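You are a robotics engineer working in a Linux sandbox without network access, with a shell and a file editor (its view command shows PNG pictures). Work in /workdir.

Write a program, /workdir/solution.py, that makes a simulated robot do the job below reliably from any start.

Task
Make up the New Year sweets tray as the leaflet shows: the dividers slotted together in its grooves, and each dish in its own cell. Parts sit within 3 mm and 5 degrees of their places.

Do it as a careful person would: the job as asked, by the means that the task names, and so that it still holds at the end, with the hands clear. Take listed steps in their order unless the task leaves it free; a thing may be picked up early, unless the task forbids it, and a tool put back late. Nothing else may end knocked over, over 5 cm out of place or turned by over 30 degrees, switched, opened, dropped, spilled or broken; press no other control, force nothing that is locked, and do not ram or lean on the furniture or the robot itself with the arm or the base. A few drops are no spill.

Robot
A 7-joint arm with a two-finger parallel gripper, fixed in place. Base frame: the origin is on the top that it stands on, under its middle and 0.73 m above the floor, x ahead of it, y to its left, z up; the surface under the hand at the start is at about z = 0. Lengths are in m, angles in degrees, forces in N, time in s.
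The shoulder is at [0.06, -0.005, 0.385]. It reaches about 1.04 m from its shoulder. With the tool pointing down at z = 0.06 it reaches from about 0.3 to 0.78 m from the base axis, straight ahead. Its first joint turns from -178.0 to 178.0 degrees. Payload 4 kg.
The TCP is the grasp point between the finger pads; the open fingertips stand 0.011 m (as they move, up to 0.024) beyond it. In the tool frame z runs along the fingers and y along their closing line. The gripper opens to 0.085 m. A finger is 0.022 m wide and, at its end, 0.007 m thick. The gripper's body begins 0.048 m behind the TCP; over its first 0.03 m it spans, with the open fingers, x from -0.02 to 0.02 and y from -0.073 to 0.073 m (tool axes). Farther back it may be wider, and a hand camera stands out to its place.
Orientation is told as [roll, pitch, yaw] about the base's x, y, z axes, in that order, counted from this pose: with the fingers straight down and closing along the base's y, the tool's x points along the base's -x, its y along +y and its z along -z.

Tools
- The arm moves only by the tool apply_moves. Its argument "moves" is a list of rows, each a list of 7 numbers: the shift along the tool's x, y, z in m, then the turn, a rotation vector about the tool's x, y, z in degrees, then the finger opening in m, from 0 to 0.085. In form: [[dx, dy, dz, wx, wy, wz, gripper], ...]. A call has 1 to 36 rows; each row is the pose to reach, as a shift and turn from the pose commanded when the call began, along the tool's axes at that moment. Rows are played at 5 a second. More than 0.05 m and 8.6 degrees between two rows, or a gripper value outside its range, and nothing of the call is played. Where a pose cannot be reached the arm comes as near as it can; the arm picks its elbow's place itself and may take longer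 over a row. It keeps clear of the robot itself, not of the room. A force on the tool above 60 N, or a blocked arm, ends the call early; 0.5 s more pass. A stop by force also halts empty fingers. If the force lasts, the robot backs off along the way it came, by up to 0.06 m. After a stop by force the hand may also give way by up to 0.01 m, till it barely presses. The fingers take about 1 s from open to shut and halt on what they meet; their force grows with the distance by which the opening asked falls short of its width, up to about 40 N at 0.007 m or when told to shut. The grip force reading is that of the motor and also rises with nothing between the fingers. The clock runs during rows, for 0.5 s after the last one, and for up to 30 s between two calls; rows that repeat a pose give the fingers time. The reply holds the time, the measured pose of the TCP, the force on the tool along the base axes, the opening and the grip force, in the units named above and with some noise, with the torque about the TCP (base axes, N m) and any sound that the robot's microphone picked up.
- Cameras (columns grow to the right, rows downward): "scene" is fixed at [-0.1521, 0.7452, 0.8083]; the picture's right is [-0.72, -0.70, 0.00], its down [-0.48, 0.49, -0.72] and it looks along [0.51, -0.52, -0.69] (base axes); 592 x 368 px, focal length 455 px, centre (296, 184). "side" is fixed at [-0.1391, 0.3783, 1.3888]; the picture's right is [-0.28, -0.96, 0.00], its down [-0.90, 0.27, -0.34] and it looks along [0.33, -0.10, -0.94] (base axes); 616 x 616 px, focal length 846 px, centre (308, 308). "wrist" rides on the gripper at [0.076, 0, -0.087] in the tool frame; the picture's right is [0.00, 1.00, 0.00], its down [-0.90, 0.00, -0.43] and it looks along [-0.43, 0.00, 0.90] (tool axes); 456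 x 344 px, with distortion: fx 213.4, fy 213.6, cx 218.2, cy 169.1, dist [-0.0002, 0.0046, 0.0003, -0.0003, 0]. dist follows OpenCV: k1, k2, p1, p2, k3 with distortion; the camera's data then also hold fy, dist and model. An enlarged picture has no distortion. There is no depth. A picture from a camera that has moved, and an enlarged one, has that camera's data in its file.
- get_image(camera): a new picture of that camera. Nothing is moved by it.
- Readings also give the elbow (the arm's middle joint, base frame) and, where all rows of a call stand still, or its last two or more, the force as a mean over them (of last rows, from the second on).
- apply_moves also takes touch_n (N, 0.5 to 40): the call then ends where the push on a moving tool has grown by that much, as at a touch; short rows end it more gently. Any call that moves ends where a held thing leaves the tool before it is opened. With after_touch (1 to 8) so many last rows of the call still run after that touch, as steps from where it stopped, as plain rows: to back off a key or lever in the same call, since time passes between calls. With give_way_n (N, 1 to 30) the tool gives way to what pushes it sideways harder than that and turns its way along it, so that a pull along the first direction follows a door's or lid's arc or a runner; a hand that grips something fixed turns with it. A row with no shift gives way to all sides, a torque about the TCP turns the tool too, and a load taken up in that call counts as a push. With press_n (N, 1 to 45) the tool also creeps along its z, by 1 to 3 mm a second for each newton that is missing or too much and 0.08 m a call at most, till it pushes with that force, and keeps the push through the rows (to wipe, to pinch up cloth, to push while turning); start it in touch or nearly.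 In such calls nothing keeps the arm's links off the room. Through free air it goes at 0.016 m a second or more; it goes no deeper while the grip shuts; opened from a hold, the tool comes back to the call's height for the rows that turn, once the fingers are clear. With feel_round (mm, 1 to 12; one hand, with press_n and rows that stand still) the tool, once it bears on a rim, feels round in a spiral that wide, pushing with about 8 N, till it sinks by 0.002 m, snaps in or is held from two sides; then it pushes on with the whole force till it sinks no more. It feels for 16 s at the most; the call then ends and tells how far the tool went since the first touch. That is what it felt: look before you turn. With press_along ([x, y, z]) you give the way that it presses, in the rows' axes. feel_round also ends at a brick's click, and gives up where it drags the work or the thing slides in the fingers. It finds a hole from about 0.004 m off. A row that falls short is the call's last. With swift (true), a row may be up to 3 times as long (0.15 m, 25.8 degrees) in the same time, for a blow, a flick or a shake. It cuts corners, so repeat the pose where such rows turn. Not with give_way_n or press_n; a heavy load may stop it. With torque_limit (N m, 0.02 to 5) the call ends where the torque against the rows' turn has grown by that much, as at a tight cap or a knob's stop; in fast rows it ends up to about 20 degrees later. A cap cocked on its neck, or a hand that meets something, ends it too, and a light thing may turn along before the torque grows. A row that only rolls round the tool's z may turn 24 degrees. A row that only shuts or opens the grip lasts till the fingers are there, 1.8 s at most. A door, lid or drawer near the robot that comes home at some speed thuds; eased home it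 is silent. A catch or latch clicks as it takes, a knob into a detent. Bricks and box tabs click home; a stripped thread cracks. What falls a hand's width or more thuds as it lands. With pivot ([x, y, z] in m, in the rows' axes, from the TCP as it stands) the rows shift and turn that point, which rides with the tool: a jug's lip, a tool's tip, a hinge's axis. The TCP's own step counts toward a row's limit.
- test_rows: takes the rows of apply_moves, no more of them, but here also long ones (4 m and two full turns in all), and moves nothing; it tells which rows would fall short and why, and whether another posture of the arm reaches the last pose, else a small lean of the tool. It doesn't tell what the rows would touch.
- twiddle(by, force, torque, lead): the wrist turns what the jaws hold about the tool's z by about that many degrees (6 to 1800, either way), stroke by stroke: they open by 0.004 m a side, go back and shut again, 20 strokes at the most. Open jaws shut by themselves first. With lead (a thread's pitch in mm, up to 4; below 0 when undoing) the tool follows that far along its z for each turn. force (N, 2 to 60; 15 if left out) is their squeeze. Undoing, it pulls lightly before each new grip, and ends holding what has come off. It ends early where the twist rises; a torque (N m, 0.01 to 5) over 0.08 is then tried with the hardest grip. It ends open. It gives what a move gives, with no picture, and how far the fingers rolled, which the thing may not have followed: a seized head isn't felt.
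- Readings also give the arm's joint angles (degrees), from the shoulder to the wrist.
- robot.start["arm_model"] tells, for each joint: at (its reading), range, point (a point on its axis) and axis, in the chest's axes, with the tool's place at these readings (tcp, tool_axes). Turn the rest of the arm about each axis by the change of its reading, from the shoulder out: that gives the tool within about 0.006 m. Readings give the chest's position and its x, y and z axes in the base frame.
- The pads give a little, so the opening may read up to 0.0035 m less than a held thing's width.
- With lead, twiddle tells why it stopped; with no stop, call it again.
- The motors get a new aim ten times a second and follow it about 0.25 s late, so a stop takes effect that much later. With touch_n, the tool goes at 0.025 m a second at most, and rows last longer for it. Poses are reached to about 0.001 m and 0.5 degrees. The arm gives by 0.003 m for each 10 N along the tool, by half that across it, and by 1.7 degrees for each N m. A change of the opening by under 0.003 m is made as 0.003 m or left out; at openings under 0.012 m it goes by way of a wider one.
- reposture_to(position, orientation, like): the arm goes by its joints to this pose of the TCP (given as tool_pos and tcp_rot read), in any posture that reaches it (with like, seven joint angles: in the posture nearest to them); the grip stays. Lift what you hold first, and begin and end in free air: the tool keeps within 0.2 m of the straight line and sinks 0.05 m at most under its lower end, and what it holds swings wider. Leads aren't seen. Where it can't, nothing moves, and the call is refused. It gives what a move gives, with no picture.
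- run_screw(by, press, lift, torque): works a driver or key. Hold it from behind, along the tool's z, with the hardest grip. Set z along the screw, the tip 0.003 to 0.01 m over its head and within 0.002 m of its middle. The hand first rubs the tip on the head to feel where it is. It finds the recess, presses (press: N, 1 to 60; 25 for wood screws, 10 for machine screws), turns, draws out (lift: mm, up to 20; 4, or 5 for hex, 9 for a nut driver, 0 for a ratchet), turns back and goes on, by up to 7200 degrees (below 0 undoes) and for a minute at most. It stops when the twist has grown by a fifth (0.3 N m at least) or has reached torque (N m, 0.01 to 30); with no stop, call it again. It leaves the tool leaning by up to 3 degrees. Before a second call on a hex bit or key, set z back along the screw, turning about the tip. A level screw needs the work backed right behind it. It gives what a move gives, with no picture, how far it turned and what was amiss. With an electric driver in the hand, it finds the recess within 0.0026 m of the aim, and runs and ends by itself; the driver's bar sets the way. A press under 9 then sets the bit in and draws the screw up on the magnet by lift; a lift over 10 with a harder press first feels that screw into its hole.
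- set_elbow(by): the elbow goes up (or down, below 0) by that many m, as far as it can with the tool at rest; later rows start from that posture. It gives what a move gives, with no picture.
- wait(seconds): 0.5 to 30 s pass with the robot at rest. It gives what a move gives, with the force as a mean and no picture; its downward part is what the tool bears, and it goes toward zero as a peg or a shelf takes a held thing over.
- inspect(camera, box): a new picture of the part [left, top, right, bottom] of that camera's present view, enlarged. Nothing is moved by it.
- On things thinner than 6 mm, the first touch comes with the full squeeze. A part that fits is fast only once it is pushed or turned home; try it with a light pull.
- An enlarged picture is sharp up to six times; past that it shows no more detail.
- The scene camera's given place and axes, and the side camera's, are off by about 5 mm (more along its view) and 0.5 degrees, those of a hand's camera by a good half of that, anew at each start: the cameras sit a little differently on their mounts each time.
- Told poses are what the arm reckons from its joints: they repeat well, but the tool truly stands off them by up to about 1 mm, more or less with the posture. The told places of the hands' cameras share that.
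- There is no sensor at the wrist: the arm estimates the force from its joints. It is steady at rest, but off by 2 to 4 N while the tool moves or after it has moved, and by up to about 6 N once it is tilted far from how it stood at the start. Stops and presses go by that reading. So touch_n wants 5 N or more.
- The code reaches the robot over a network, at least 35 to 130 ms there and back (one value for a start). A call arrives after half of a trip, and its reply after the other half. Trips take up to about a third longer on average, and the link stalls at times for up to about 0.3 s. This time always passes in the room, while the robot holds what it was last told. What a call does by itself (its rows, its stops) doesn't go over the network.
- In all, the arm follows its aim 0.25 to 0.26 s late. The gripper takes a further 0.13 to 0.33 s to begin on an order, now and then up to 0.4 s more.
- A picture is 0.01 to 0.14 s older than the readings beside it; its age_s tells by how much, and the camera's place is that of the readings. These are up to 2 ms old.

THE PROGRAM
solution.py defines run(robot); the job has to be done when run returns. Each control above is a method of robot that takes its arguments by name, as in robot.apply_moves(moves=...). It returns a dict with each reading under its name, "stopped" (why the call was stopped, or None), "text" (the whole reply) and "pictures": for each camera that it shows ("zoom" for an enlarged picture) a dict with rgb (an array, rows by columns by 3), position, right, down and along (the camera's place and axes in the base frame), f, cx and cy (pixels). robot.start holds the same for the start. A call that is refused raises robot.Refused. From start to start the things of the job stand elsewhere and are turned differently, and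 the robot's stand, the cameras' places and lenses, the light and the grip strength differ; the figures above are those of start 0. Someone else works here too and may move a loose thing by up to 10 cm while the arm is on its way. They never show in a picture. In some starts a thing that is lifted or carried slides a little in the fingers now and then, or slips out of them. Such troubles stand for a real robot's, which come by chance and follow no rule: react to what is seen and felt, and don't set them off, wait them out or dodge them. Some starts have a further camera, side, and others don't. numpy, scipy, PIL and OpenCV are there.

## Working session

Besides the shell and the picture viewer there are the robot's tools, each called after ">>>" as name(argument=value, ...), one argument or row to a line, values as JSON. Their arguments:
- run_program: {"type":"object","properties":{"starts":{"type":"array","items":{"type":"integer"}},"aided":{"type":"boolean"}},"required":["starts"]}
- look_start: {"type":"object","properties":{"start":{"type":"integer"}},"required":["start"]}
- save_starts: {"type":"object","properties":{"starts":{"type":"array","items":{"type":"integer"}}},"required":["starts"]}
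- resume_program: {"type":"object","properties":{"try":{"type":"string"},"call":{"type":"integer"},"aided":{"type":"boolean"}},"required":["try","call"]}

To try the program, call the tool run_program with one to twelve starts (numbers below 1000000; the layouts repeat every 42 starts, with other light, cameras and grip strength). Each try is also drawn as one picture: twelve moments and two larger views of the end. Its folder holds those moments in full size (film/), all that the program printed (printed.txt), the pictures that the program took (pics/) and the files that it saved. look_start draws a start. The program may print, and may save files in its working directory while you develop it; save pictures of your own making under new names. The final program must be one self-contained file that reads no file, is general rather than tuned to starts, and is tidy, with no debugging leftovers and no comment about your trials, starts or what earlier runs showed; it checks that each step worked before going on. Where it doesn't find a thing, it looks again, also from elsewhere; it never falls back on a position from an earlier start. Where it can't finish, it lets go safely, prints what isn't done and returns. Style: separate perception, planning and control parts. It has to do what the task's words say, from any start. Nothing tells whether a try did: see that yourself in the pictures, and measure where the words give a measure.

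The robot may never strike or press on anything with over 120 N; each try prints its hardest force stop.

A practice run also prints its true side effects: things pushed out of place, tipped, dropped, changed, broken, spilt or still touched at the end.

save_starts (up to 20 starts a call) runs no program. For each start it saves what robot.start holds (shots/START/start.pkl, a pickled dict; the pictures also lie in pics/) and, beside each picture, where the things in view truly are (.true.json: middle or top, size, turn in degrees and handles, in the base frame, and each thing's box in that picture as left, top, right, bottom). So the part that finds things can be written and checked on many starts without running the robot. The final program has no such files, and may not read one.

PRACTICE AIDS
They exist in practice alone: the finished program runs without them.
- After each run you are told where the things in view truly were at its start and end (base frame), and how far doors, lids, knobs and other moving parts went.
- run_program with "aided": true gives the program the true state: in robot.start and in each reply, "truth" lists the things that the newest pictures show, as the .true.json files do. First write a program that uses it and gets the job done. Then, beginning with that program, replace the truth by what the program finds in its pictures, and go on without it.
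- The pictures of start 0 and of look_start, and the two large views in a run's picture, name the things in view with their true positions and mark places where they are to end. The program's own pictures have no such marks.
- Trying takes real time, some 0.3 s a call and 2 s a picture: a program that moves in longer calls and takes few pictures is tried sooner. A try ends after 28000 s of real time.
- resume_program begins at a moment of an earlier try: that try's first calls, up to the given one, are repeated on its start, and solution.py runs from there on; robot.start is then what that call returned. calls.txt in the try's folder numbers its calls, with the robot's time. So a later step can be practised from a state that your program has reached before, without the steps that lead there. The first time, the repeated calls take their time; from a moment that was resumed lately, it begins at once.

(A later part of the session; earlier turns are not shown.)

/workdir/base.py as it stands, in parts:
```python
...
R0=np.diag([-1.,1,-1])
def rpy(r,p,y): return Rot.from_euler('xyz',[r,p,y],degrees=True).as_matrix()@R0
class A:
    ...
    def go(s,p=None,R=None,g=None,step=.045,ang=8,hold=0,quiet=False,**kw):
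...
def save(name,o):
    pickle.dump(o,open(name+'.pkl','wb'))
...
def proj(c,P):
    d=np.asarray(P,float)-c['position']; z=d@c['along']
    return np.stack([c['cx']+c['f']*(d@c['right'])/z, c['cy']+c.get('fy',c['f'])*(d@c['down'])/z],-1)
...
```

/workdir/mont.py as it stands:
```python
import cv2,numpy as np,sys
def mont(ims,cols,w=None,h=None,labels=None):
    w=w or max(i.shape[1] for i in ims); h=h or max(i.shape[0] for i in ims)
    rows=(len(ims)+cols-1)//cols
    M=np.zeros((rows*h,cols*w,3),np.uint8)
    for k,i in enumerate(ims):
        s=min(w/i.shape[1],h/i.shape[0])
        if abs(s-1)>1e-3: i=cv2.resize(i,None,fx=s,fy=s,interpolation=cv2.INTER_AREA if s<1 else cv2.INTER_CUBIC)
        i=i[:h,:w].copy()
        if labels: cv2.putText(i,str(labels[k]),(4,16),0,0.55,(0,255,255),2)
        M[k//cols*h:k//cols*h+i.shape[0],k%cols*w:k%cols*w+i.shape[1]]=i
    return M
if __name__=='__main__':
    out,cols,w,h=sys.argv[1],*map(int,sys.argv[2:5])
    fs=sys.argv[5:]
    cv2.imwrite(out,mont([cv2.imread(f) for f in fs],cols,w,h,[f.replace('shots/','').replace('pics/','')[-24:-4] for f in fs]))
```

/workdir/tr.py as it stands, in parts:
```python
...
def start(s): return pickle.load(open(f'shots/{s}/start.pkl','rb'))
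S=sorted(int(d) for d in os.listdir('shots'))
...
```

View /workdir/v/a.png

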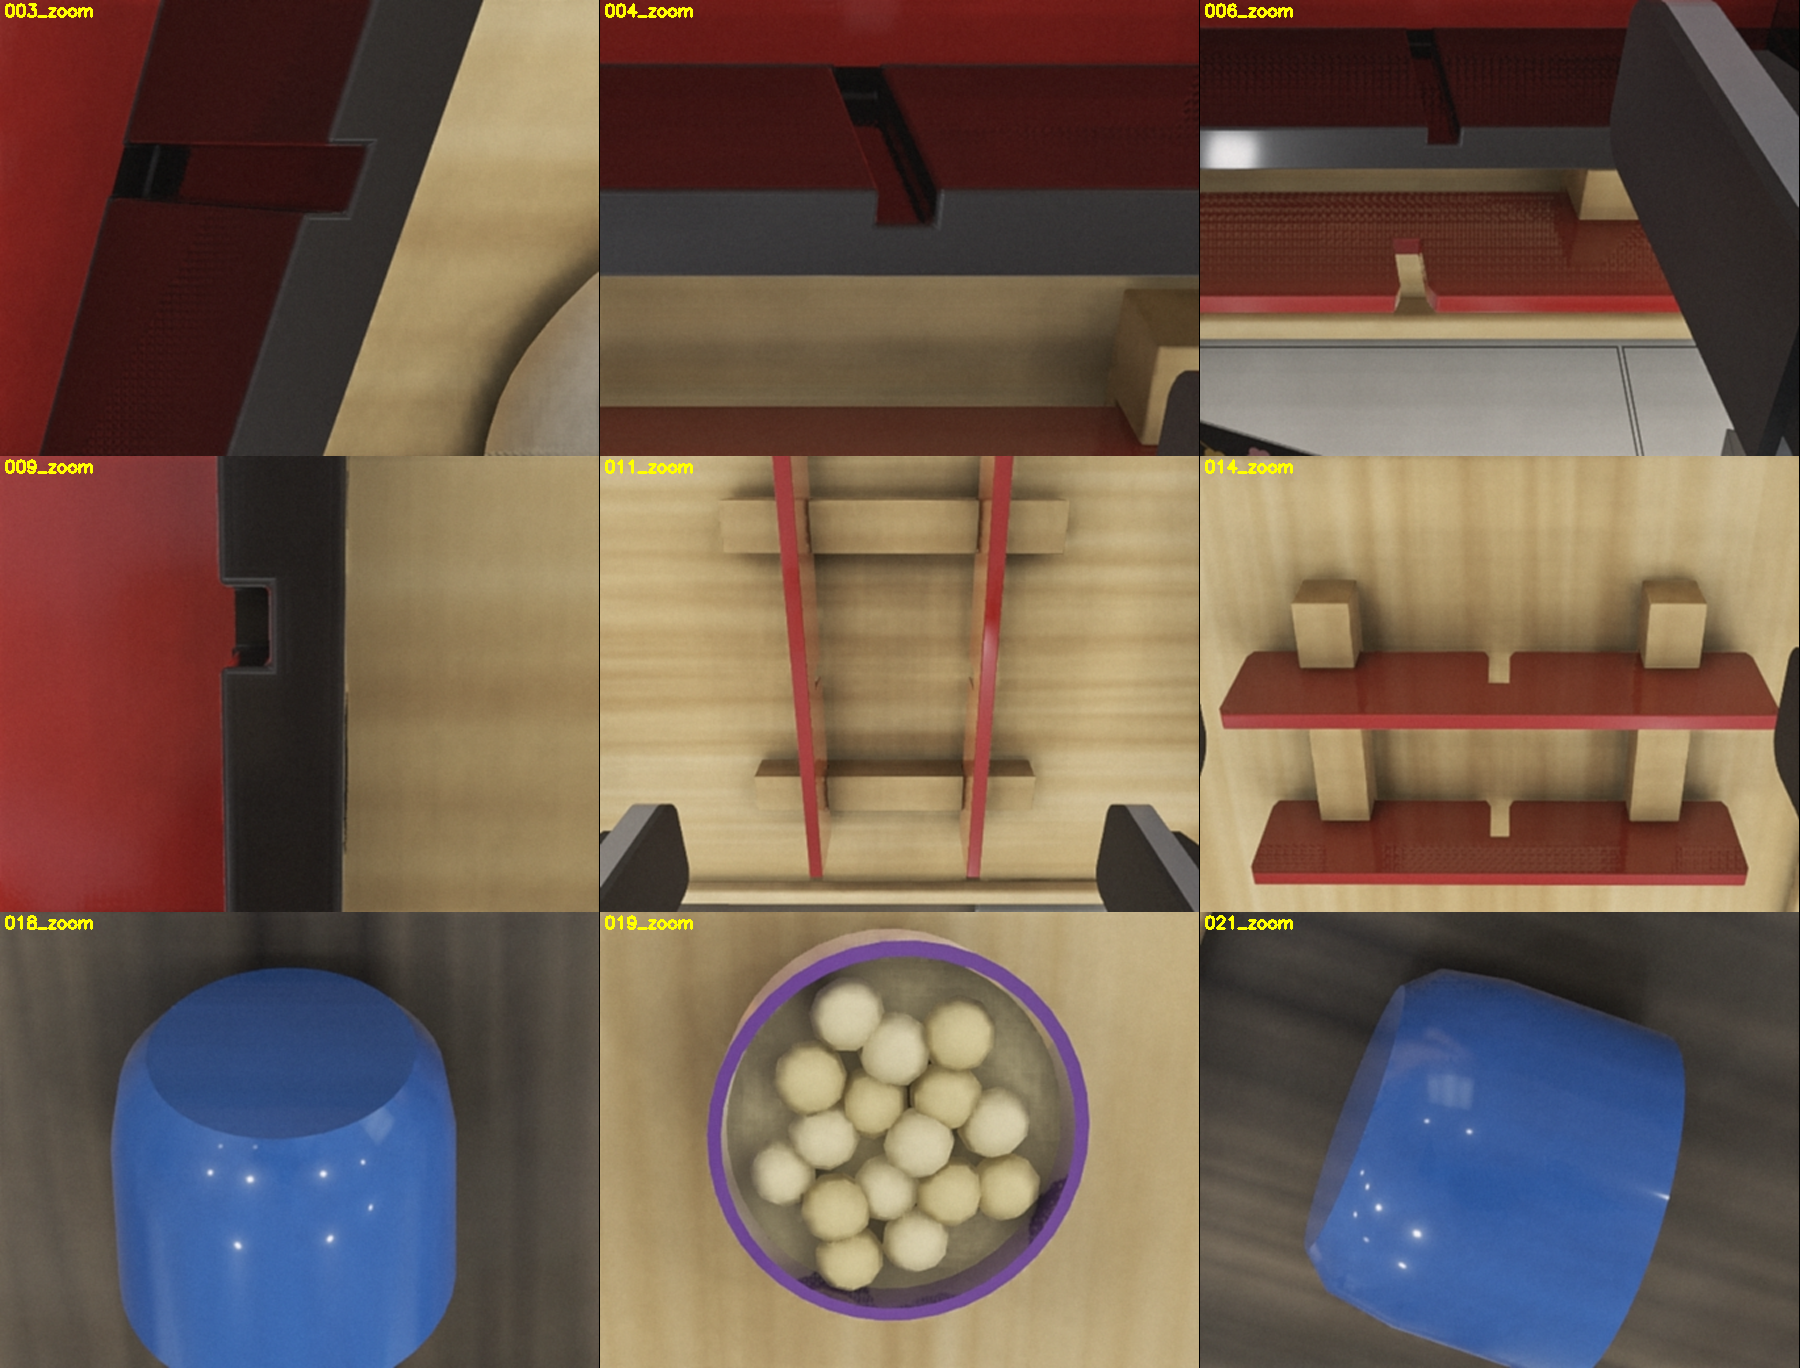

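```bash
cd /workdir; cat > t2.py <<'E'
from base import *; from mont import mont
def rect(c,o,u,v,w,h,res,grid=.005):
    U,V=np.meshgrid((np.arange(int(w/res))+.5)*res-w/2,(np.arange(int(h/res))+.5)*res-h/2)
    P=np.array(o)+U[...,None]*np.array(u)+V[...,None]*np.array(v)
    q=proj(c,P).astype(np.float32)
    im=cv2.remap(c['rgb'][...,::-1].copy(),q[...,0]-.5,q[...,1]-.5,cv2.INTER_CUBIC)
    im=(255*(im/255.)**.6).astype(np.uint8)
    if grid:
      for k in range(-60,61):
        x=int((k*grid+w/2)/res); y=int((k*grid+h/2)/res)
        cv2.line(im,(x,0),(x,14 if k%2==0 else 7),(0,255,0) if k else (0,255,255),1); cv2.line(im,(0,y),(14 if k%2==0 else 7,y),(0,255,0) if k else (0,255,255),1)
    return im
if __name__=='__main__':
  L=lambda n: pickle.load(open(f'runs/005_start4/{n}.pkl','rb'))
  y0=.245
  ims=[rect(L('g2'),[.313,y0+.115,.054],[0,1,0],[1,0,0],.03,.02,.00005,.001),
     rect(L('g1'),[.39,y0+.0375,.054],[0,1,0],[1,0,0],.03,.02,.00005,.001),
     rect(L('g1'),[.3855,y0+.0375,.034],[0,1,0],[0,0,-1],.09,.06,.00015),
     rect(L('l0'),[.4375,y0+.0375,.034],[0,1,0],[0,0,-1],.06,.04,.0001),
     rect(L('s1'),[.37,.0275,.031],[1,0,0],[0,0,-1],.18,.12,.0003),
     rect(L('d1'),[.312,.586,.056],[0,1,0],[1,0,0],.09,.06,.00015),
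     ]
  cv2.imwrite('v/a.png',mont(ims,3))
E
python3 t2.py
```

```text
(no output)
```

View /workdir/v/a.png

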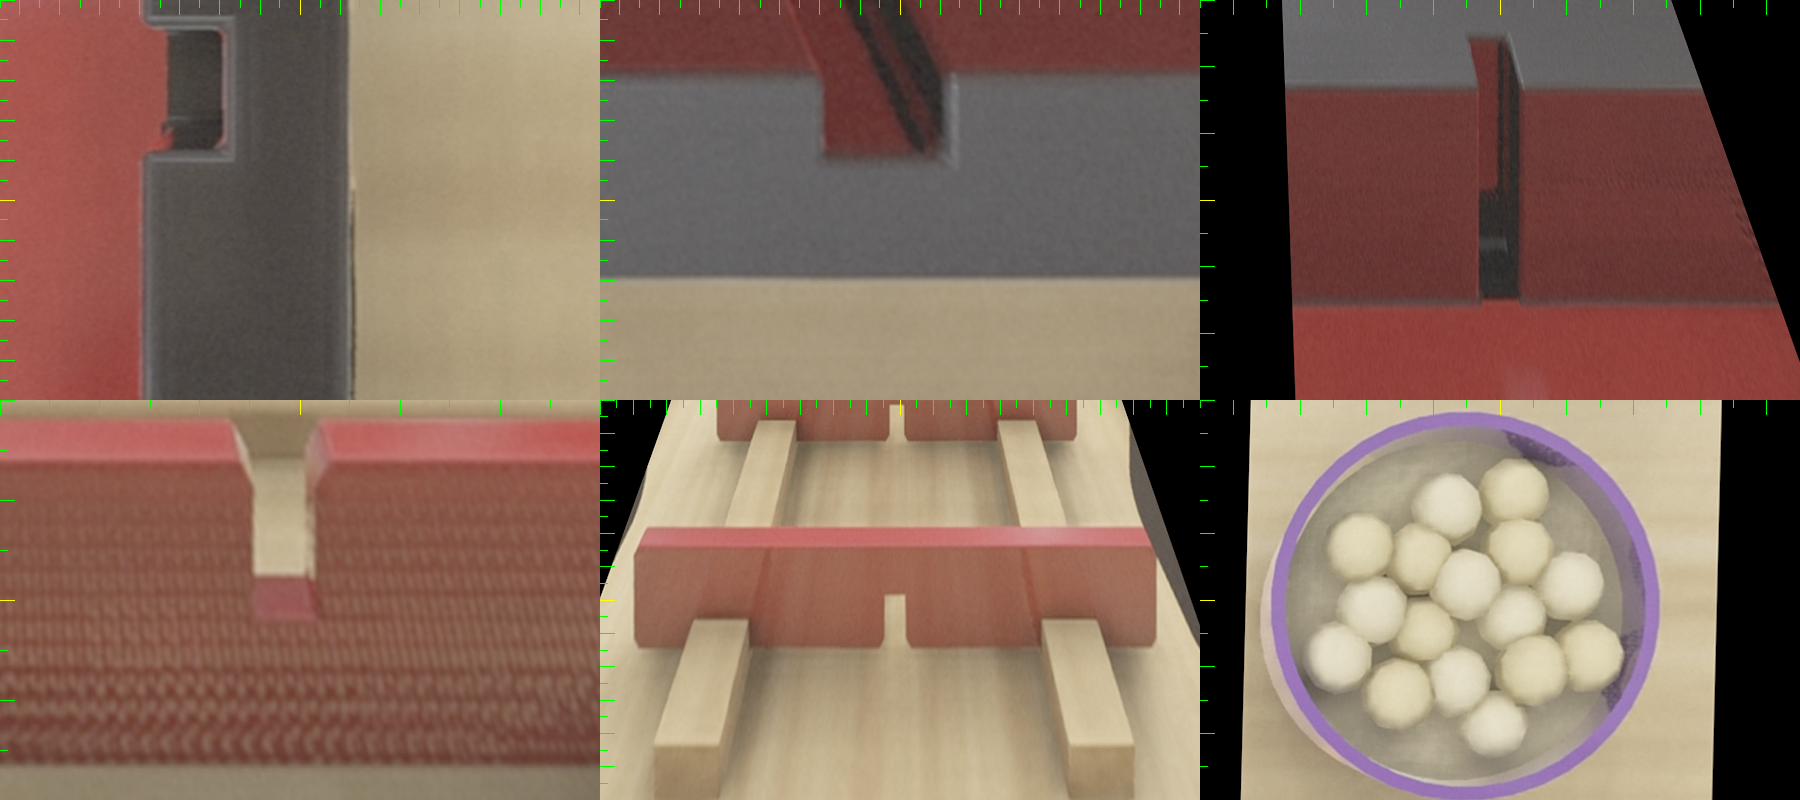

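```bash
cd /workdir; cat > e3.py <<'E'
def campose(robot):
    c=robot.inspect(camera='wrist',box=[100,0,340,180])['pictures']['zoom']
    return c
def rep(a,tag):
    c=campose(a.r); r=c['right']
    print('   ',tag,'cam',c['position'],'yaw %.3f'%np.degrees(np.arctan2(-r[0],r[1])),'rz %.3f'%np.degrees(r[2]),'az %.3f'%np.degrees(np.arcsin(c['along'][2])))
def run(robot):
    a=A(robot); y0=0.245
    a.go([0.33,y0,0.30])
    a.go([0.313,y0,0.12],rpy(0,0,-90)); rep(a,'0')
    a.go(hold=3); rep(a,'hold')
    o=robot.wait(seconds=1); print(o['text']); rep(a,'wait')
    for k in range(3):
        a.go(a.p+[.0003,0,0]); rep(a,'x+.3')
    for k in range(3):
        a.go(a.p+[-.0003,0,0]); rep(a,'x-.3')
    for k in range(1,4):
        a.go(R=rpy(0,0,-90+.1*k)); rep(a,'yaw+.1')
    for k in range(2,-1,-1):
        a.go(R=rpy(0,0,-90+.1*k)); rep(a,'yaw-.1')
    for k in range(4):
        a.go(a.p+[0,0,-.01],step=.003); rep(a,'z-10')
    a.go([0.44,y0,0.12],g=.03)
    a.go([0.44,y0,0.052],step=.02,hold=1)
    robot.get_image(camera='wrist')
    o=a.go(g=0.0,hold=0);print(o['text'])
    robot.get_image(camera='wrist')
    a.go([0.44,y0,0.10],step=.02,hold=1)
    o=robot.get_image(camera='wrist'); print(o['truth'])
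    robot.inspect(camera='wrist',box=[120,0,320,150])
    robot.inspect(camera='wrist',box=[150,120,290,260])
    a.go([0.313,y0,0.10],step=.02,hold=1)
    robot.get_image(camera='wrist')
    robot.inspect(camera='wrist',box=[120,0,320,150])
    o=robot.get_image(camera='scene'); print([t for t in o['truth'] if 'long' in t['name']] if isinstance(o['truth'],list) else o['truth'])
    q=proj(o['pictures']['scene'],[0.313,y0,0.1]); robot.inspect(camera='scene',box=[int(q[0]-70),int(q[1]-45),int(q[0]+70),int(q[1]+45)])
    print(robot.test_rows(moves=[[0,0,0,0,0,170,0.0]]))
    print(robot.test_rows(moves=[[-.7,0,0,0,0,0,0.0]]))
E
cat base.py e3.py > solution.py
```

```text
(no output)
```

>>> run_program(
  starts=[4],
  aided=true,
)

```text
start 4: the program ran to its end; ended at 33 s after 55 calls; force stops 0; side effects: sweets long is still touched; picture: runs/006_start4/film.png
truly, at the start (base frame, m): long divider middle [0.44, 0.245, 0.031], turned -90.0 degrees; short divider middle [0.37, 0.025, 0.031], turned 0.0 degrees; short divider middle [0.37, -0.035, 0.031], turned 0.0 degrees; yellow sweets dish middle [0.43, 0.53, 0.034], turned -90.0 degrees; green sweets dish middle [0.42, -0.181, 0.034], turned -17.0 degrees; white sweets dish middle [0.34, 0.44, 0.034], turned -90.0 degrees; blue sweets dish middle [0.349, 0.729, 0.027], turned 4.0 degrees; pink sweets dish middle [0.43, 0.44, 0.034], turned -90.0 degrees; purple sweets dish middle [0.312, 0.586, 0.034], turned 167.0 degrees; sweets tray leaflet middle [0.59, 0.245, 0.133], turned -90.0 degrees; lacquer sweets tray middle [0.313, 0.245, 0.033], turned -90.0 degrees; sweets board middle [0.325, 0.245, 0.013], turned -90.0 degrees
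truly, at the end (base frame, m): long divider middle [0.313, 0.245, 0.08], turned -90.0 degrees; short divider middle [0.37, 0.025, 0.031], turned 0.0 degrees; short divider middle [0.37, -0.035, 0.031], turned 0.0 degrees; yellow sweets dish middle [0.43, 0.53, 0.034], turned -90.0 degrees; green sweets dish middle [0.42, -0.181, 0.034], turned -17.0 degrees; white sweets dish middle [0.34, 0.44, 0.034], turned -90.0 degrees; blue sweets dish middle [0.349, 0.729, 0.027], turned 4.0 degrees; pink sweets dish middle [0.43, 0.44, 0.034], turned -90.0 degrees; purple sweets dish middle [0.312, 0.586, 0.034], turned 167.0 degrees; lacquer sweets tray middle [0.313, 0.245, 0.033], turned -90.0 degrees; sweets board middle [0.325, 0.245, 0.013], turned -90.0 degrees; sweets tray leaflet middle [0.59, 0.245, 0.133], turned -90.0 degrees
op_z': [0.012, 0.056]}, {'name': 'purple sweets dish', 'centre': [0.312, 0.586, 0.034], 'size': [0.056, 0.056, 0.044], 'yaw': 167.0, 'tilt': 0, 'foot_top_z': [0.012, 0.056]}, {'name': 'lacquer sweets tray', 'centre': [0.313, 0.245, 0.033], 'size': [0.24, 0.165, 0.042], 'yaw': -90.0, 'tilt': 0, 'foot_top_z': [0.012, 0.054]}, {'name': 'sweets board', 'centre': [0.325, 0.245, 0.013], 'size': [0.86, 0.32, 0.026], 'yaw': -90.0, 'tilt': 0, 'foot_top_z': [0.0, 0.026]}, {'name': 'sweets tray leaflet', 'centre': [0.59, 0.245, 0.133], 'size': [0.42, 0.193, 0.265], 'yaw': -90.0, 'tilt': 0, 'foot_top_z': [0.0, 0.265]}], 'pictures': {}}
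{'stopped': None, 'text': 'every row is in reach', 'every row is in reach': '', 'truth': [{'name': 'long divider', 'centre': [0.313, 0.245, 0.08], 'size': [0.227, 0.005, 0.03], 'yaw': -90.0, 'tilt': 0, 'foot_top_z': [0.065, 0.095]}, {'name': 'short divider', 'centre': [0.37, 0.025, 0.031], 'size': [0.152, 0.005, 0.03], 'yaw': 0.0, 'tilt': 0, 'foot_top_z': [0.016, 0.046]}, {'name': 'short divider', 'centre': [0.37, -0.035, 0.031], 'size': [0.152, 0.005, 0.03], 'yaw': 0.0, 'tilt': 0, 'foot_top_z': [0.016, 0.046]}, {'name': 'yellow sweets dish', 'centre': [0.43, 0.53, 0.034], 'size': [0.056, 0.056, 0.044], 'yaw': -90.0, 'tilt': 0, 'foot_top_z': [0.012, 0.056]}, {'name': 'green sweets dish', 'centre': [0.42, -0.181, 0.034], 'size': [0.056, 0.056, 0.044], 'yaw': -17.0, 'tilt': 0, 'foot_top_z': [0.012, 0.056]}, {'name': 'white sweets dish', 'centre': [0.34, 0.44, 0.034], 'size': [0.056, 0.056, 0.044], 'yaw': -90.0, 'tilt': 0, 'foot_top_z': [0.012, 0.056]}, {'name': 'blue sweets dish', 'centre': [0.349, 0.729, 0.027], 'size': [0.056, 0.056, 0.044], 'yaw': 4.0, 'tilt': 89, 'foot_top_z': [-0.006, 0.06]}, {'name': 'pink sweets dish', 'centre': [0.43, 0.44, 0.034], 'size': [0.056, 0.056, 0.044], 'yaw': -90.0, 'tilt': 0, 'foot_top_z': [0.012, 0.056]}, {'name': 'purple sweets dish', 'centre': [0.312, 0.586, 0.034], 'size': [0.056, 0.056, 0.044], 'yaw': 167.0, 'tilt': 0, 'foot_top_z': [0.012, 0.056]}, {'name': 'lacquer sweets tray', 'centre': [0.313, 0.245, 0.033], 'size': [0.24, 0.165, 0.042], 'yaw': -90.0, 'tilt': 0, 'foot_top_z': [0.012, 0.054]}, {'name': 'sweets board', 'centre': [0.325, 0.245, 0.013], 'size': [0.86, 0.32, 0.026], 'yaw': -90.0, 'tilt': 0, 'foot_top_z': [0.0, 0.026]}, {'name': 'sweets tray leaflet', 'centre': [0.59, 0.245, 0.133], 'size': [0.42, 0.193, 0.265], 'yaw':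 -90.0, 'tilt': 0, 'foot_top_z': [0.0, 0.265]}], 'pictures': {}}
```

```bash
cd /workdir; cut -c1-170 runs/006_start4/printed.txt | sed 's/ q \[.*//' | head -75;  cd runs/006_start4/pics; python3 ../../../mont.py ../../../v/a.png 3 500 380 $(ls *.png | tail -9)
```

```text
go [0.33  0.245 0.3  ] -> [0.33, 0.2448, 0.2996] [-0.2, -0.3, 0.0] F [1.2, -0.6, -0.2] g 0.0851 0.0
go [0.313 0.245 0.12 ] -> [0.3137, 0.2449, 0.1201] [-0.2, -0.1, -90.3] F [1.4, -0.5, 0.2] g 0.0851 0.1
    0 cam [0.3139 0.3202 0.2065] yaw -90.206 rz -0.195 az -64.489
go [0.313 0.245 0.12 ] -> [0.3137, 0.2451, 0.1205] [-0.1, 0.0, -90.1] F [1.4, -0.3, 0.3] g 0.0851 0.0
    hold cam [0.3135 0.3203 0.2066] yaw -90.046 rz -0.138 az -64.529
time: 7.3
tool_pos: [0.3137, 0.2451, 0.1204]
tcp_rot: [-0.1, 0.0, -90.1]
wrist_force: [1.3, -0.5, 0.2]
mean force: [1.47, -0.34, 0.21]
wrist_torque: [0.05, 0.1, 0.32]
grip_width: 0.0851
gripper_force: 0.0
joint angles: [37.1, 36.5, -9.0, 124.0, 15.1, 20.6, 31.4]
elbow: [0.2619, 0.146, 0.724]
chest position: [-0.0001, -0.0001, 0.3848]
chest axes: [[1.0, 0.0, 0.0], [0.0, 1.0, 0.0], [0.0, 0.0, 1.0]]
    wait cam [0.3135 0.3203 0.2065] yaw -90.040 rz -0.138 az -64.529
go [0.3133 0.245  0.12  ] -> [0.3137, 0.2451, 0.1204] [-0.1, 0.0, -90.1] F [1.4, -0.5, -0.1] g 0.0851 0.1
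    x+.3 cam [0.3135 0.3203 0.2065] yaw -90.040 rz -0.138 az -64.529
go [0.3136 0.245  0.12  ] -> [0.3137, 0.245, 0.1204] [-0.1, 0.0, -90.1] F [1.4, -0.2, 0.3] g 0.0851 0.0
    x+.3 cam [0.3135 0.3203 0.2065] yaw -90.040 rz -0.138 az -64.529
go [0.3139 0.245  0.12  ] -> [0.3137, 0.2451, 0.1204] [-0.1, 0.0, -90.1] F [1.6, -0.3, 0.3] g 0.0851 0.1
    x+.3 cam [0.3135 0.3203 0.2065] yaw -90.040 rz -0.138 az -64.529
go [0.3136 0.245  0.12  ] -> [0.3137, 0.245, 0.1204] [-0.1, 0.0, -90.1] F [1.5, -0.4, 0.2] g 0.0851 0.0
    x-.3 cam [0.3135 0.3203 0.2065] yaw -90.040 rz -0.138 az -64.529
go [0.3133 0.245  0.12  ] -> [0.3137, 0.2451, 0.1204] [-0.1, 0.0, -90.1] F [1.5, -0.1, 0.2] g 0.0851 0.1
    x-.3 cam [0.3135 0.3203 0.2065] yaw -90.040 rz -0.138 az -64.529
go [0.313 0.245 0.12 ] -> [0.3137, 0.245, 0.1204] [-0.1, 0.0, -90.1] F [1.7, -0.3, 0.3] g 0.0851 0.0
    x-.3 cam [0.3135 0.3203 0.2065] yaw -90.040 rz -0.138 az -64.529
go [0.313 0.245 0.12 ] -> [0.3137, 0.2451, 0.1204] [-0.1, 0.0, -90.1] F [1.4, -0.3, 0.2] g 0.0851 0.0
    yaw+.1 cam [0.3135 0.3203 0.2065] yaw -90.046 rz -0.138 az -64.529
go [0.313 0.245 0.12 ] -> [0.3137, 0.2451, 0.1204] [-0.1, 0.0, -90.1] F [1.4, -0.1, 0.4] g 0.0851 0.0
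    yaw+.1 cam [0.3135 0.3203 0.2065] yaw -90.046 rz -0.138 az -64.529
go [0.313 0.245 0.12 ] -> [0.3138, 0.245, 0.1204] [-0.1, 0.0, -89.6] F [0.8, 0.0, 0.6] g 0.0851 0.0
    yaw+.1 cam [0.313  0.3201 0.2067] yaw -89.559 rz -0.132 az -64.529
go [0.313 0.245 0.12 ] -> [0.3137, 0.245, 0.1204] [-0.1, 0.0, -89.6] F [0.6, 0.0, 0.5] g 0.0851 0.0
    yaw-.1 cam [0.313  0.3202 0.2067] yaw -89.559 rz -0.138 az -64.529
go [0.313 0.245 0.12 ] -> [0.3137, 0.245, 0.1204] [-0.1, 0.0, -89.6] F [0.7, 0.1, 0.5] g 0.0851 0.0
    yaw-.1 cam [0.313  0.3202 0.2067] yaw -89.565 rz -0.132 az -64.529
go [0.313 0.245 0.12 ] -> [0.3137, 0.245, 0.1204] [-0.1, 0.0, -90.1] F [1.2, 0.3, -0.1] g 0.0851 0.1
    yaw-.1 cam [0.3134 0.3204 0.2067] yaw -90.063 rz -0.155 az -64.515
go [0.313 0.245 0.11 ] -> [0.313, 0.2449, 0.1102] [-0.2, 0.0, -90.1] F [0.9, 0.4, 0.3] g 0.0851 0.0
    z-10 cam [0.3128 0.3203 0.1965] yaw -90.029 rz -0.172 az -64.489
go [0.313 0.245 0.1  ] -> [0.313, 0.2449, 0.0999] [-0.2, -0.1, -90.1] F [0.4, 0.7, 1.2] g 0.0851 0.1
    z-10 cam [0.3128 0.3202 0.1862] yaw -90.057 rz -0.172 az -64.489
go [0.313 0.245 0.09 ] -> [0.3128, 0.2448, 0.0897] [-0.2, 0.0, -90.1] F [-0.1, -0.1, 0.7] g 0.0851 0.0
    z-10 cam [0.3126 0.3201 0.1757] yaw -90.029 rz -0.178 az -64.489
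go [0.313 0.245 0.08 ] -> [0.313, 0.2446, 0.0798] [-0.2, -0.1, -90.1] F [0.2, -0.3, 0.7] g 0.0851 0.0
    z-10 cam [0.3129 0.3202 0.1661] yaw -90.034 rz -0.172 az -64.489
go [0.44  0.245 0.12 ] -> [0.4403, 0.245, 0.1199] [0.1, 0.0, -89.9] F [-0.2, 0.2, 1.2] g 0.0301 0.0
go [0.44  0.245 0.052] -> [0.44, 0.2449, 0.0522] [0.1, 0.0, -89.9] F [0.0, -0.1, 1.1] g 0.0301 0.1
go [0.44  0.245 0.052] -> [0.44, 0.2448, 0.052] [0.1, 0.0, -89.9] F [0.7, -0.6, 0.9] g 0.0049 39.6
time: 28.8
tool_pos: [0.44, 0.2448, 0.052]
tcp_rot: [0.1, 0.0, -89.9]
wrist_force: [0.7, -0.6, 0.9]
mean force: [0.28, -0.36, 0.95]
wrist_torque: [0.08, 0.02, 0.14]
grip_width: 0.0049
gripper_force: 39.6
joint angles: [26.0, 51.7, -10.0, 105.3, 19.2, 24.5, 40.2]
elbow: [0.358, 0.1402, 0.6469]
joints allow a turn about the tool's z of: [290.0, -180.0]
chest position: [-0.0001, -0.0001, 0.3848]
chest axes: [[1.0, 0.0, 0.0], [0.0, 1.0, 0.0], [0.0, 0.0, 1.0]]
go [0.44  0.245 0.1  ] -> [0.4398, 0.2449, 0.1006] [0.1, 0.0, -89.9] F [0.1, 0.1, -1.2] g 0.0049 39.3
[{'name': 'long divider', 'centre': [0.439, 0.245, 0.079], 'size': [0.227, 0.005, 0.03], 'yaw': -90.0, 'tilt': 0, 'foot_top_z': [0.064, 0.094]}, {'name': 'short divider',
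go [0.313 0.245 0.1  ] -> [0.3131, 0.2445, 0.1005] [0.1, 0.0, -89.9] F [1.2, 0.3, -0.6] g 0.0049 39.9
[{'name': 'long divider', 'centre': [0.313, 0.245, 0.08], 'size': [0.227, 0.005, 0.03], 'yaw': -90.0, 'tilt': 0, 'foot_top_z': [0.065, 0.095]}]
{'stopped': None, 'text': 'every row is in reach', 'every row is in reach': '', 'truth': [{'name': 'long divider', 'centre': [0.313, 0.245, 0.08], 'size': [0.227, 0.005, 
{'stopped': None, 'text': 'every row is in reach', 'every row is in reach': '', 'truth': [{'name': 'long divider', 'centre': [0.313, 0.245, 0.08], 'size': [0.227, 0.005, 
```

View /workdir/v/a.png

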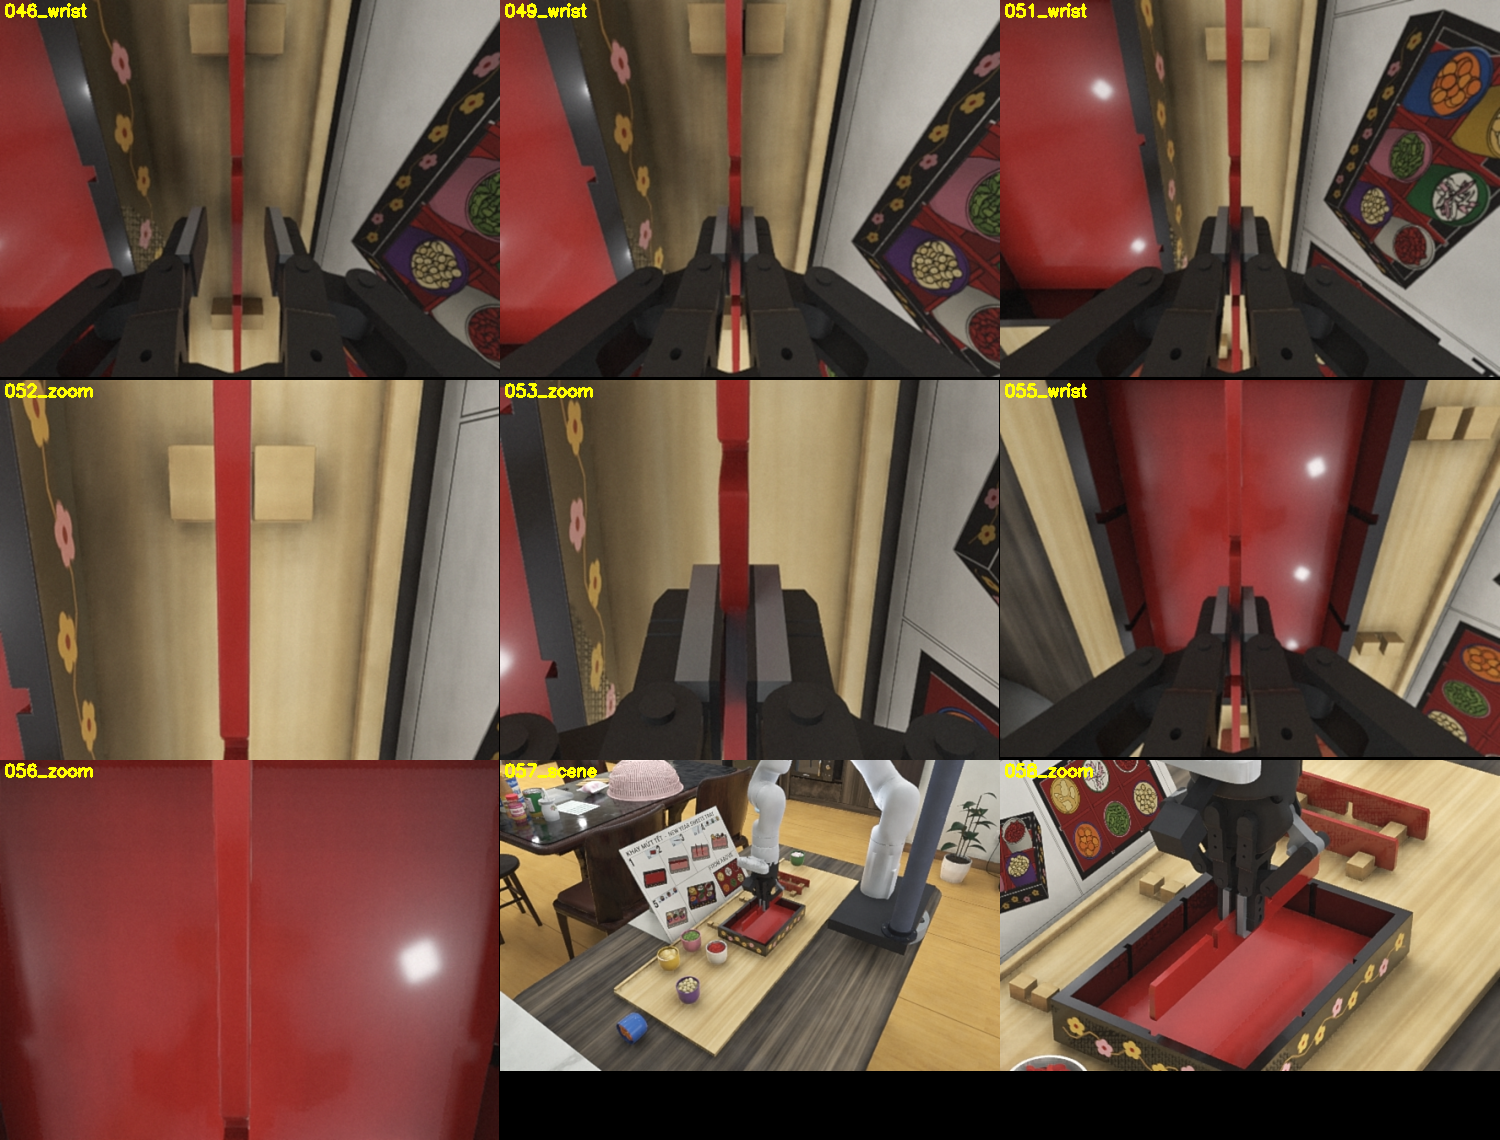

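```bash
cd /workdir; cat > e4.py <<'E'
def run(robot):
    a=A(robot); D=[]
    T=robot.start['truth']
    y0=[t for t in T if t['name']=='long divider'][0]['centre'][1]
    def shot(tag,box=None):
        o=robot.inspect(camera='wrist',box=box) if box else robot.get_image(camera='wrist')
        D.append(dict(o['pictures']['zoom' if box else 'wrist'],tag=tag,tool=a.last['tool_pos'],rot=a.last['tcp_rot'],grip=a.last['grip_width'],q=a.last['joint angles'],truth=o['truth']))
    def go(p,R=None,**k): a.go(p,R,quiet=True,hold=2,**k)
    go([0.313,y0,0.30],rpy(0,0,0)); shot('leaf0')
    go([0.40,y0-.1,0.22],rpy(0,-25,0)); shot('leaf1',[60,0,380,240])
    for yaw in (0,-90,-180,-270):
        go([0.313,y0,0.22],rpy(0,0,yaw)); shot(f'tray{yaw}',[40,0,396,268])
        if yaw==-90: shot('full')
    go([0.313,y0,0.14],rpy(0,0,-180)); shot('low',[0,0,456,344])
    go([0.33,y0-.27,0.25],rpy(0,0,-180)); shot('right',[0,0,456,344])
    go([0.30,y0+.25,0.25],rpy(0,0,-90)@np.eye(3)); shot('left',[0,0,456,344])
    go([0.30,y0+.25,0.25],rpy(20,0,0)@R0.T@rpy(0,0,-180)); shot('left2',[0,0,456,344])
    o=robot.get_image(camera='scene'); D.append(dict(o['pictures']['scene'],tag='scene',truth=o['truth']))
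    save('D',D)
E
cat base.py e4.py > solution.py; python3 -c "
from tr import *
for s in S[:8]: c=start(s)['pictures']['wrist']; print(c['f'],c['fy'],c['cx'],c['cy'],c['dist'])"
```

```text
213.4 213.6 218.2 169.1 [-0.0002  0.0046  0.0003 -0.0003  0.    ]
213.4 213.6 218.2 169.1 [-0.0002  0.0046  0.0003 -0.0003  0.    ]
213.4 213.6 218.2 169.1 [-0.0002  0.0046  0.0003 -0.0003  0.    ]
213.4 213.6 218.2 169.1 [-0.0002  0.0046  0.0003 -0.0003  0.    ]
213.4 213.6 218.2 169.1 [-0.0002  0.0046  0.0003 -0.0003  0.    ]
213.4 213.6 218.2 169.1 [-0.0002  0.0046  0.0003 -0.0003  0.    ]
213.4 213.6 218.2 169.1 [-0.0002  0.0046  0.0003 -0.0003  0.    ]
213.4 213.6 218.2 169.1 [-0.0002  0.0046  0.0003 -0.0003  0.    ]
```

>>> run_program(
  starts=[0,2,7,23,33,35],
  aided=true,
)

```text
start 0: the program ran to its end; ended at 32 s after 22 calls; force stops 0; side effects: none; picture: runs/007_start0/film.png
truly, at the start (base frame, m): long divider middle [0.44, 0.145, 0.031], turned -90.0 degrees; short divider middle [0.37, -0.075, 0.031], turned 0.0 degrees; short divider middle [0.37, -0.135, 0.031], turned 0.0 degrees; yellow sweets dish middle [0.399, 0.599, 0.027], turned -175.0 degrees; green sweets dish middle [0.356, -0.19, 0.034], turned -56.0 degrees; white sweets dish middle [0.304, 0.368, 0.034], turned -36.0 degrees; blue sweets dish middle [0.306, 0.463, 0.034], turned 161.0 degrees; pink sweets dish middle [0.435, 0.362, 0.034], turned 143.0 degrees; purple sweets dish middle [0.315, 0.563, 0.034], turned -163.0 degrees; sweets tray leaflet middle [0.594, 0.142, 0.133], turned -90.0 degrees; lacquer sweets tray middle [0.313, 0.145, 0.033], turned -90.0 degrees; sweets board middle [0.325, 0.145, 0.013], turned -90.0 degrees
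truly, at the end (base frame, m): long divider middle [0.44, 0.145, 0.031], turned -90.0 degrees; short divider middle [0.37, -0.075, 0.031], turned 0.0 degrees; short divider middle [0.37, -0.135, 0.031], turned 0.0 degrees; yellow sweets dish middle [0.399, 0.599, 0.027], turned -175.0 degrees; green sweets dish middle [0.356, -0.19, 0.034], turned -56.0 degrees; white sweets dish middle [0.304, 0.368, 0.034], turned -36.0 degrees; blue sweets dish middle [0.306, 0.463, 0.034], turned 161.0 degrees; pink sweets dish middle [0.435, 0.362, 0.034], turned 143.0 degrees; purple sweets dish middle [0.315, 0.563, 0.034], turned -163.0 degrees; lacquer sweets tray middle [0.313, 0.145, 0.033], turned -90.0 degrees; sweets board middle [0.325, 0.145, 0.013], turned -90.0 degrees; sweets tray leaflet middle [0.594, 0.142, 0.133], turned -90.0 degrees

start 2: the program ran to its end; ended at 29 s after 22 calls; force stops 0; side effects: none; picture: runs/007_start2/film.png
truly, at the start (base frame, m): long divider middle [0.44, 0.295, 0.031], turned -90.0 degrees; short divider middle [0.37, 0.075, 0.031], turned 0.0 degrees; short divider middle [0.37, 0.015, 0.031], turned 0.0 degrees; yellow sweets dish middle [0.411, 0.78, 0.027], turned -1.0 degrees; green sweets dish middle [0.421, -0.075, 0.034], turned -156.0 degrees; white sweets dish middle [0.34, 0.49, 0.034], turned -90.0 degrees; blue sweets dish middle [0.321, 0.581, 0.034], turned -68.0 degrees; pink sweets dish middle [0.42, 0.482, 0.034], turned -155.0 degrees; purple sweets dish middle [0.311, 0.67, 0.034], turned 57.0 degrees; sweets tray leaflet middle [0.59, 0.295, 0.133], turned -90.0 degrees; lacquer sweets tray middle [0.313, 0.295, 0.033], turned -90.0 degrees; sweets board middle [0.325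, 0.295, 0.013], turned -90.0 degrees
truly, at the end (base frame, m): long divider middle [0.44, 0.295, 0.031], turned -90.0 degrees; short divider middle [0.37, 0.075, 0.031], turned 0.0 degrees; short divider middle [0.37, 0.015, 0.031], turned 0.0 degrees; yellow sweets dish middle [0.411, 0.78, 0.027], turned -1.0 degrees; green sweets dish middle [0.421, -0.075, 0.034], turned -156.0 degrees; white sweets dish middle [0.34, 0.49, 0.034], turned -90.0 degrees; blue sweets dish middle [0.321, 0.581, 0.034], turned -68.0 degrees; pink sweets dish middle [0.42, 0.482, 0.034], turned -155.0 degrees; purple sweets dish middle [0.311, 0.67, 0.034], turned 57.0 degrees; lacquer sweets tray middle [0.313, 0.295, 0.033], turned -90.0 degrees; sweets board middle [0.325, 0.295, 0.013], turned -90.0 degrees; sweets tray leaflet middle [0.59, 0.295, 0.133], turned -90.0 degrees

start 7: the program ran to its end; ended at 30 s after 22 calls; force stops 0; side effects: none; picture: runs/007_start7/film.png
truly, at the start (base frame, m): long divider middle [0.44, 0.195, 0.031], turned -90.0 degrees; short divider middle [0.37, -0.025, 0.031], turned 0.0 degrees; short divider middle [0.37, -0.085, 0.031], turned 0.0 degrees; yellow sweets dish middle [0.422, 0.464, 0.034], turned -104.0 degrees; green sweets dish middle [0.437, -0.161, 0.034], turned -76.0 degrees; white sweets dish middle [0.326, 0.406, 0.034], turned 96.0 degrees; blue sweets dish middle [0.418, 0.617, 0.034], turned 2.0 degrees; pink sweets dish middle [0.43, 0.39, 0.034], turned -90.0 degrees; purple sweets dish middle [0.326, 0.594, 0.034], turned -115.0 degrees; lacquer sweets tray middle [0.313, 0.195, 0.033], turned -90.0 degrees; sweets board middle [0.325, 0.195, 0.013], turned -90.0 degrees
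truly, at the end (base frame, m): long divider middle [0.44, 0.195, 0.031], turned -90.0 degrees; short divider middle [0.37, -0.025, 0.031], turned 0.0 degrees; short divider middle [0.37, -0.085, 0.031], turned 0.0 degrees; yellow sweets dish middle [0.422, 0.464, 0.034], turned -104.0 degrees; green sweets dish middle [0.437, -0.161, 0.034], turned -76.0 degrees; white sweets dish middle [0.326, 0.406, 0.034], turned 96.0 degrees; blue sweets dish middle [0.418, 0.617, 0.034], turned 2.0 degrees; pink sweets dish middle [0.43, 0.39, 0.034], turned -90.0 degrees; purple sweets dish middle [0.326, 0.594, 0.034], turned -115.0 degrees; lacquer sweets tray middle [0.313, 0.195, 0.033], turned -90.0 degrees; sweets board middle [0.325, 0.195, 0.013], turned -90.0 degrees; sweets tray leaflet middle [0.59, 0.195, 0.133], turned -90.0 degrees

start 23: the program ran to its end; ended at 33 s after 22 calls; force stops 0; side effects: none; picture: runs/007_start23/film.png
truly, at the start (base frame, m): long divider middle [0.44, 0.145, 0.031], turned -90.0 degrees; short divider middle [0.37, -0.075, 0.031], turned 0.0 degrees; short divider middle [0.37, -0.135, 0.031], turned 0.0 degrees; yellow sweets dish middle [0.327, 0.529, 0.034], turned -65.0 degrees; green sweets dish middle [0.449, -0.267, 0.034], turned 87.0 degrees; white sweets dish middle [0.34, 0.34, 0.034], turned -90.0 degrees; blue sweets dish middle [0.447, 0.505, 0.034], turned 50.0 degrees; pink sweets dish middle [0.43, 0.34, 0.034], turned -90.0 degrees; purple sweets dish middle [0.34, 0.43, 0.034], turned -90.0 degrees; lacquer sweets tray middle [0.313, 0.145, 0.033], turned -90.0 degrees; sweets board middle [0.325, 0.145, 0.013], turned -90.0 degrees
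truly, at the end (base frame, m): long divider middle [0.44, 0.145, 0.031], turned -90.0 degrees; short divider middle [0.37, -0.075, 0.031], turned 0.0 degrees; short divider middle [0.37, -0.135, 0.031], turned 0.0 degrees; yellow sweets dish middle [0.327, 0.529, 0.034], turned -65.0 degrees; green sweets dish middle [0.449, -0.267, 0.034], turned 87.0 degrees; white sweets dish middle [0.34, 0.34, 0.034], turned -90.0 degrees; blue sweets dish middle [0.447, 0.505, 0.034], turned 50.0 degrees; pink sweets dish middle [0.43, 0.34, 0.034], turned -90.0 degrees; purple sweets dish middle [0.34, 0.43, 0.034], turned -90.0 degrees; lacquer sweets tray middle [0.313, 0.145, 0.033], turned -90.0 degrees; sweets board middle [0.325, 0.145, 0.013], turned -90.0 degrees; sweets tray leaflet middle [0.59, 0.145, 0.133], turned -90.0 degrees

start 33: the program ran to its end; ended at 30 s after 22 calls; force stops 0; side effects: none; picture: runs/007_start33/film.png
truly, at the start (base frame, m): long divider middle [0.44, 0.295, 0.031], turned -90.0 degrees; short divider middle [0.37, 0.075, 0.031], turned 0.0 degrees; short divider middle [0.37, 0.015, 0.031], turned 0.0 degrees; yellow sweets dish middle [0.328, 0.685, 0.034], turned -127.0 degrees; green sweets dish middle [0.442, -0.19, 0.027], turned 3.0 degrees; white sweets dish middle [0.314, 0.497, 0.034], turned -74.0 degrees; blue sweets dish middle [0.43, 0.607, 0.034], turned 114.0 degrees; pink sweets dish middle [0.43, 0.49, 0.034], turned -90.0 degrees; purple sweets dish middle [0.341, 0.604, 0.034], turned -179.0 degrees; sweets tray leaflet middle [0.59, 0.295, 0.133], turned -90.0 degrees; lacquer sweets tray middle [0.313, 0.295, 0.033], turned -90.0 degrees; sweets board middle [0.325,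 0.295, 0.013], turned -90.0 degrees
truly, at the end (base frame, m): long divider middle [0.44, 0.295, 0.031], turned -90.0 degrees; short divider middle [0.37, 0.075, 0.031], turned 0.0 degrees; short divider middle [0.37, 0.015, 0.031], turned 0.0 degrees; yellow sweets dish middle [0.328, 0.685, 0.034], turned -127.0 degrees; green sweets dish middle [0.442, -0.19, 0.027], turned 3.0 degrees; white sweets dish middle [0.314, 0.497, 0.034], turned -74.0 degrees; blue sweets dish middle [0.43, 0.607, 0.034], turned 114.0 degrees; pink sweets dish middle [0.43, 0.49, 0.034], turned -90.0 degrees; purple sweets dish middle [0.341, 0.604, 0.034], turned -179.0 degrees; lacquer sweets tray middle [0.313, 0.295, 0.033], turned -90.0 degrees; sweets board middle [0.325, 0.295, 0.013], turned -90.0 degrees; sweets tray leaflet middle [0.59, 0.295, 0.133], turned -90.0 degrees

start 35: the program ran to its end; ended at 28 s after 22 calls; force stops 0; side effects: none; picture: runs/007_start35/film.png
truly, at the start (base frame, m): long divider middle [0.44, 0.345, 0.031], turned -90.0 degrees; short divider middle [0.37, 0.125, 0.031], turned 0.0 degrees; short divider middle [0.37, 0.065, 0.031], turned 0.0 degrees; yellow sweets dish middle [0.411, 0.672, 0.034], turned -148.0 degrees; green sweets dish middle [0.349, -0.104, 0.028], turned -11.0 degrees; white sweets dish middle [0.303, 0.511, 0.034], turned 94.0 degrees; blue sweets dish middle [0.365, 0.758, 0.034], turned -102.0 degrees; pink sweets dish middle [0.43, 0.54, 0.034], turned -90.0 degrees; purple sweets dish middle [0.321, 0.668, 0.034], turned -127.0 degrees; lacquer sweets tray middle [0.313, 0.345, 0.033], turned -90.0 degrees; sweets board middle [0.325, 0.345, 0.013], turned -90.0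 degrees; sweets tray leaflet middle [0.59, 0.345, 0.133], turned -90.0 degrees
truly, at the end (base frame, m): long divider middle [0.44, 0.345, 0.031], turned -90.0 degrees; short divider middle [0.37, 0.125, 0.031], turned 0.0 degrees; short divider middle [0.37, 0.065, 0.031], turned 0.0 degrees; yellow sweets dish middle [0.411, 0.672, 0.034], turned -148.0 degrees; green sweets dish middle [0.349, -0.104, 0.028], turned -11.0 degrees; white sweets dish middle [0.303, 0.511, 0.034], turned 94.0 degrees; blue sweets dish middle [0.365, 0.758, 0.034], turned -102.0 degrees; pink sweets dish middle [0.43, 0.54, 0.034], turned -90.0 degrees; purple sweets dish middle [0.321, 0.668, 0.034], turned -127.0 degrees; lacquer sweets tray middle [0.313, 0.345, 0.033], turned -90.0 degrees; sweets board middle [0.325, 0.345, 0.013], turned -90.0 degrees; sweets tray leaflet middle [0.59, 0.345, 0.133], turned -90.0 degrees
```

```bash
ls /workdir/runs
```

```text
004_start4
005_start4
006_start4
007_start0
007_start2
007_start23
007_start33
007_start35
007_start7
```

```bash
cd /workdir; cat > t3.py <<'E'
from base import *; from mont import mont
ims=[];lab=[]
for s in (2,7,23,33):
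    D=pickle.load(open(f'runs/007_start{s}/D.pkl','rb'))
    for d in D:
        if d['tag'] in ('leaf0','tray-90','tray-180','right','left2'): ims.append(d['rgb'][...,::-1]); lab.append(f"{s} {d['tag']}")
cv2.imwrite('v/a.png',mont(ims,5,380,287,lab))
E
python3 t3.py
```

```text
(no output)
```

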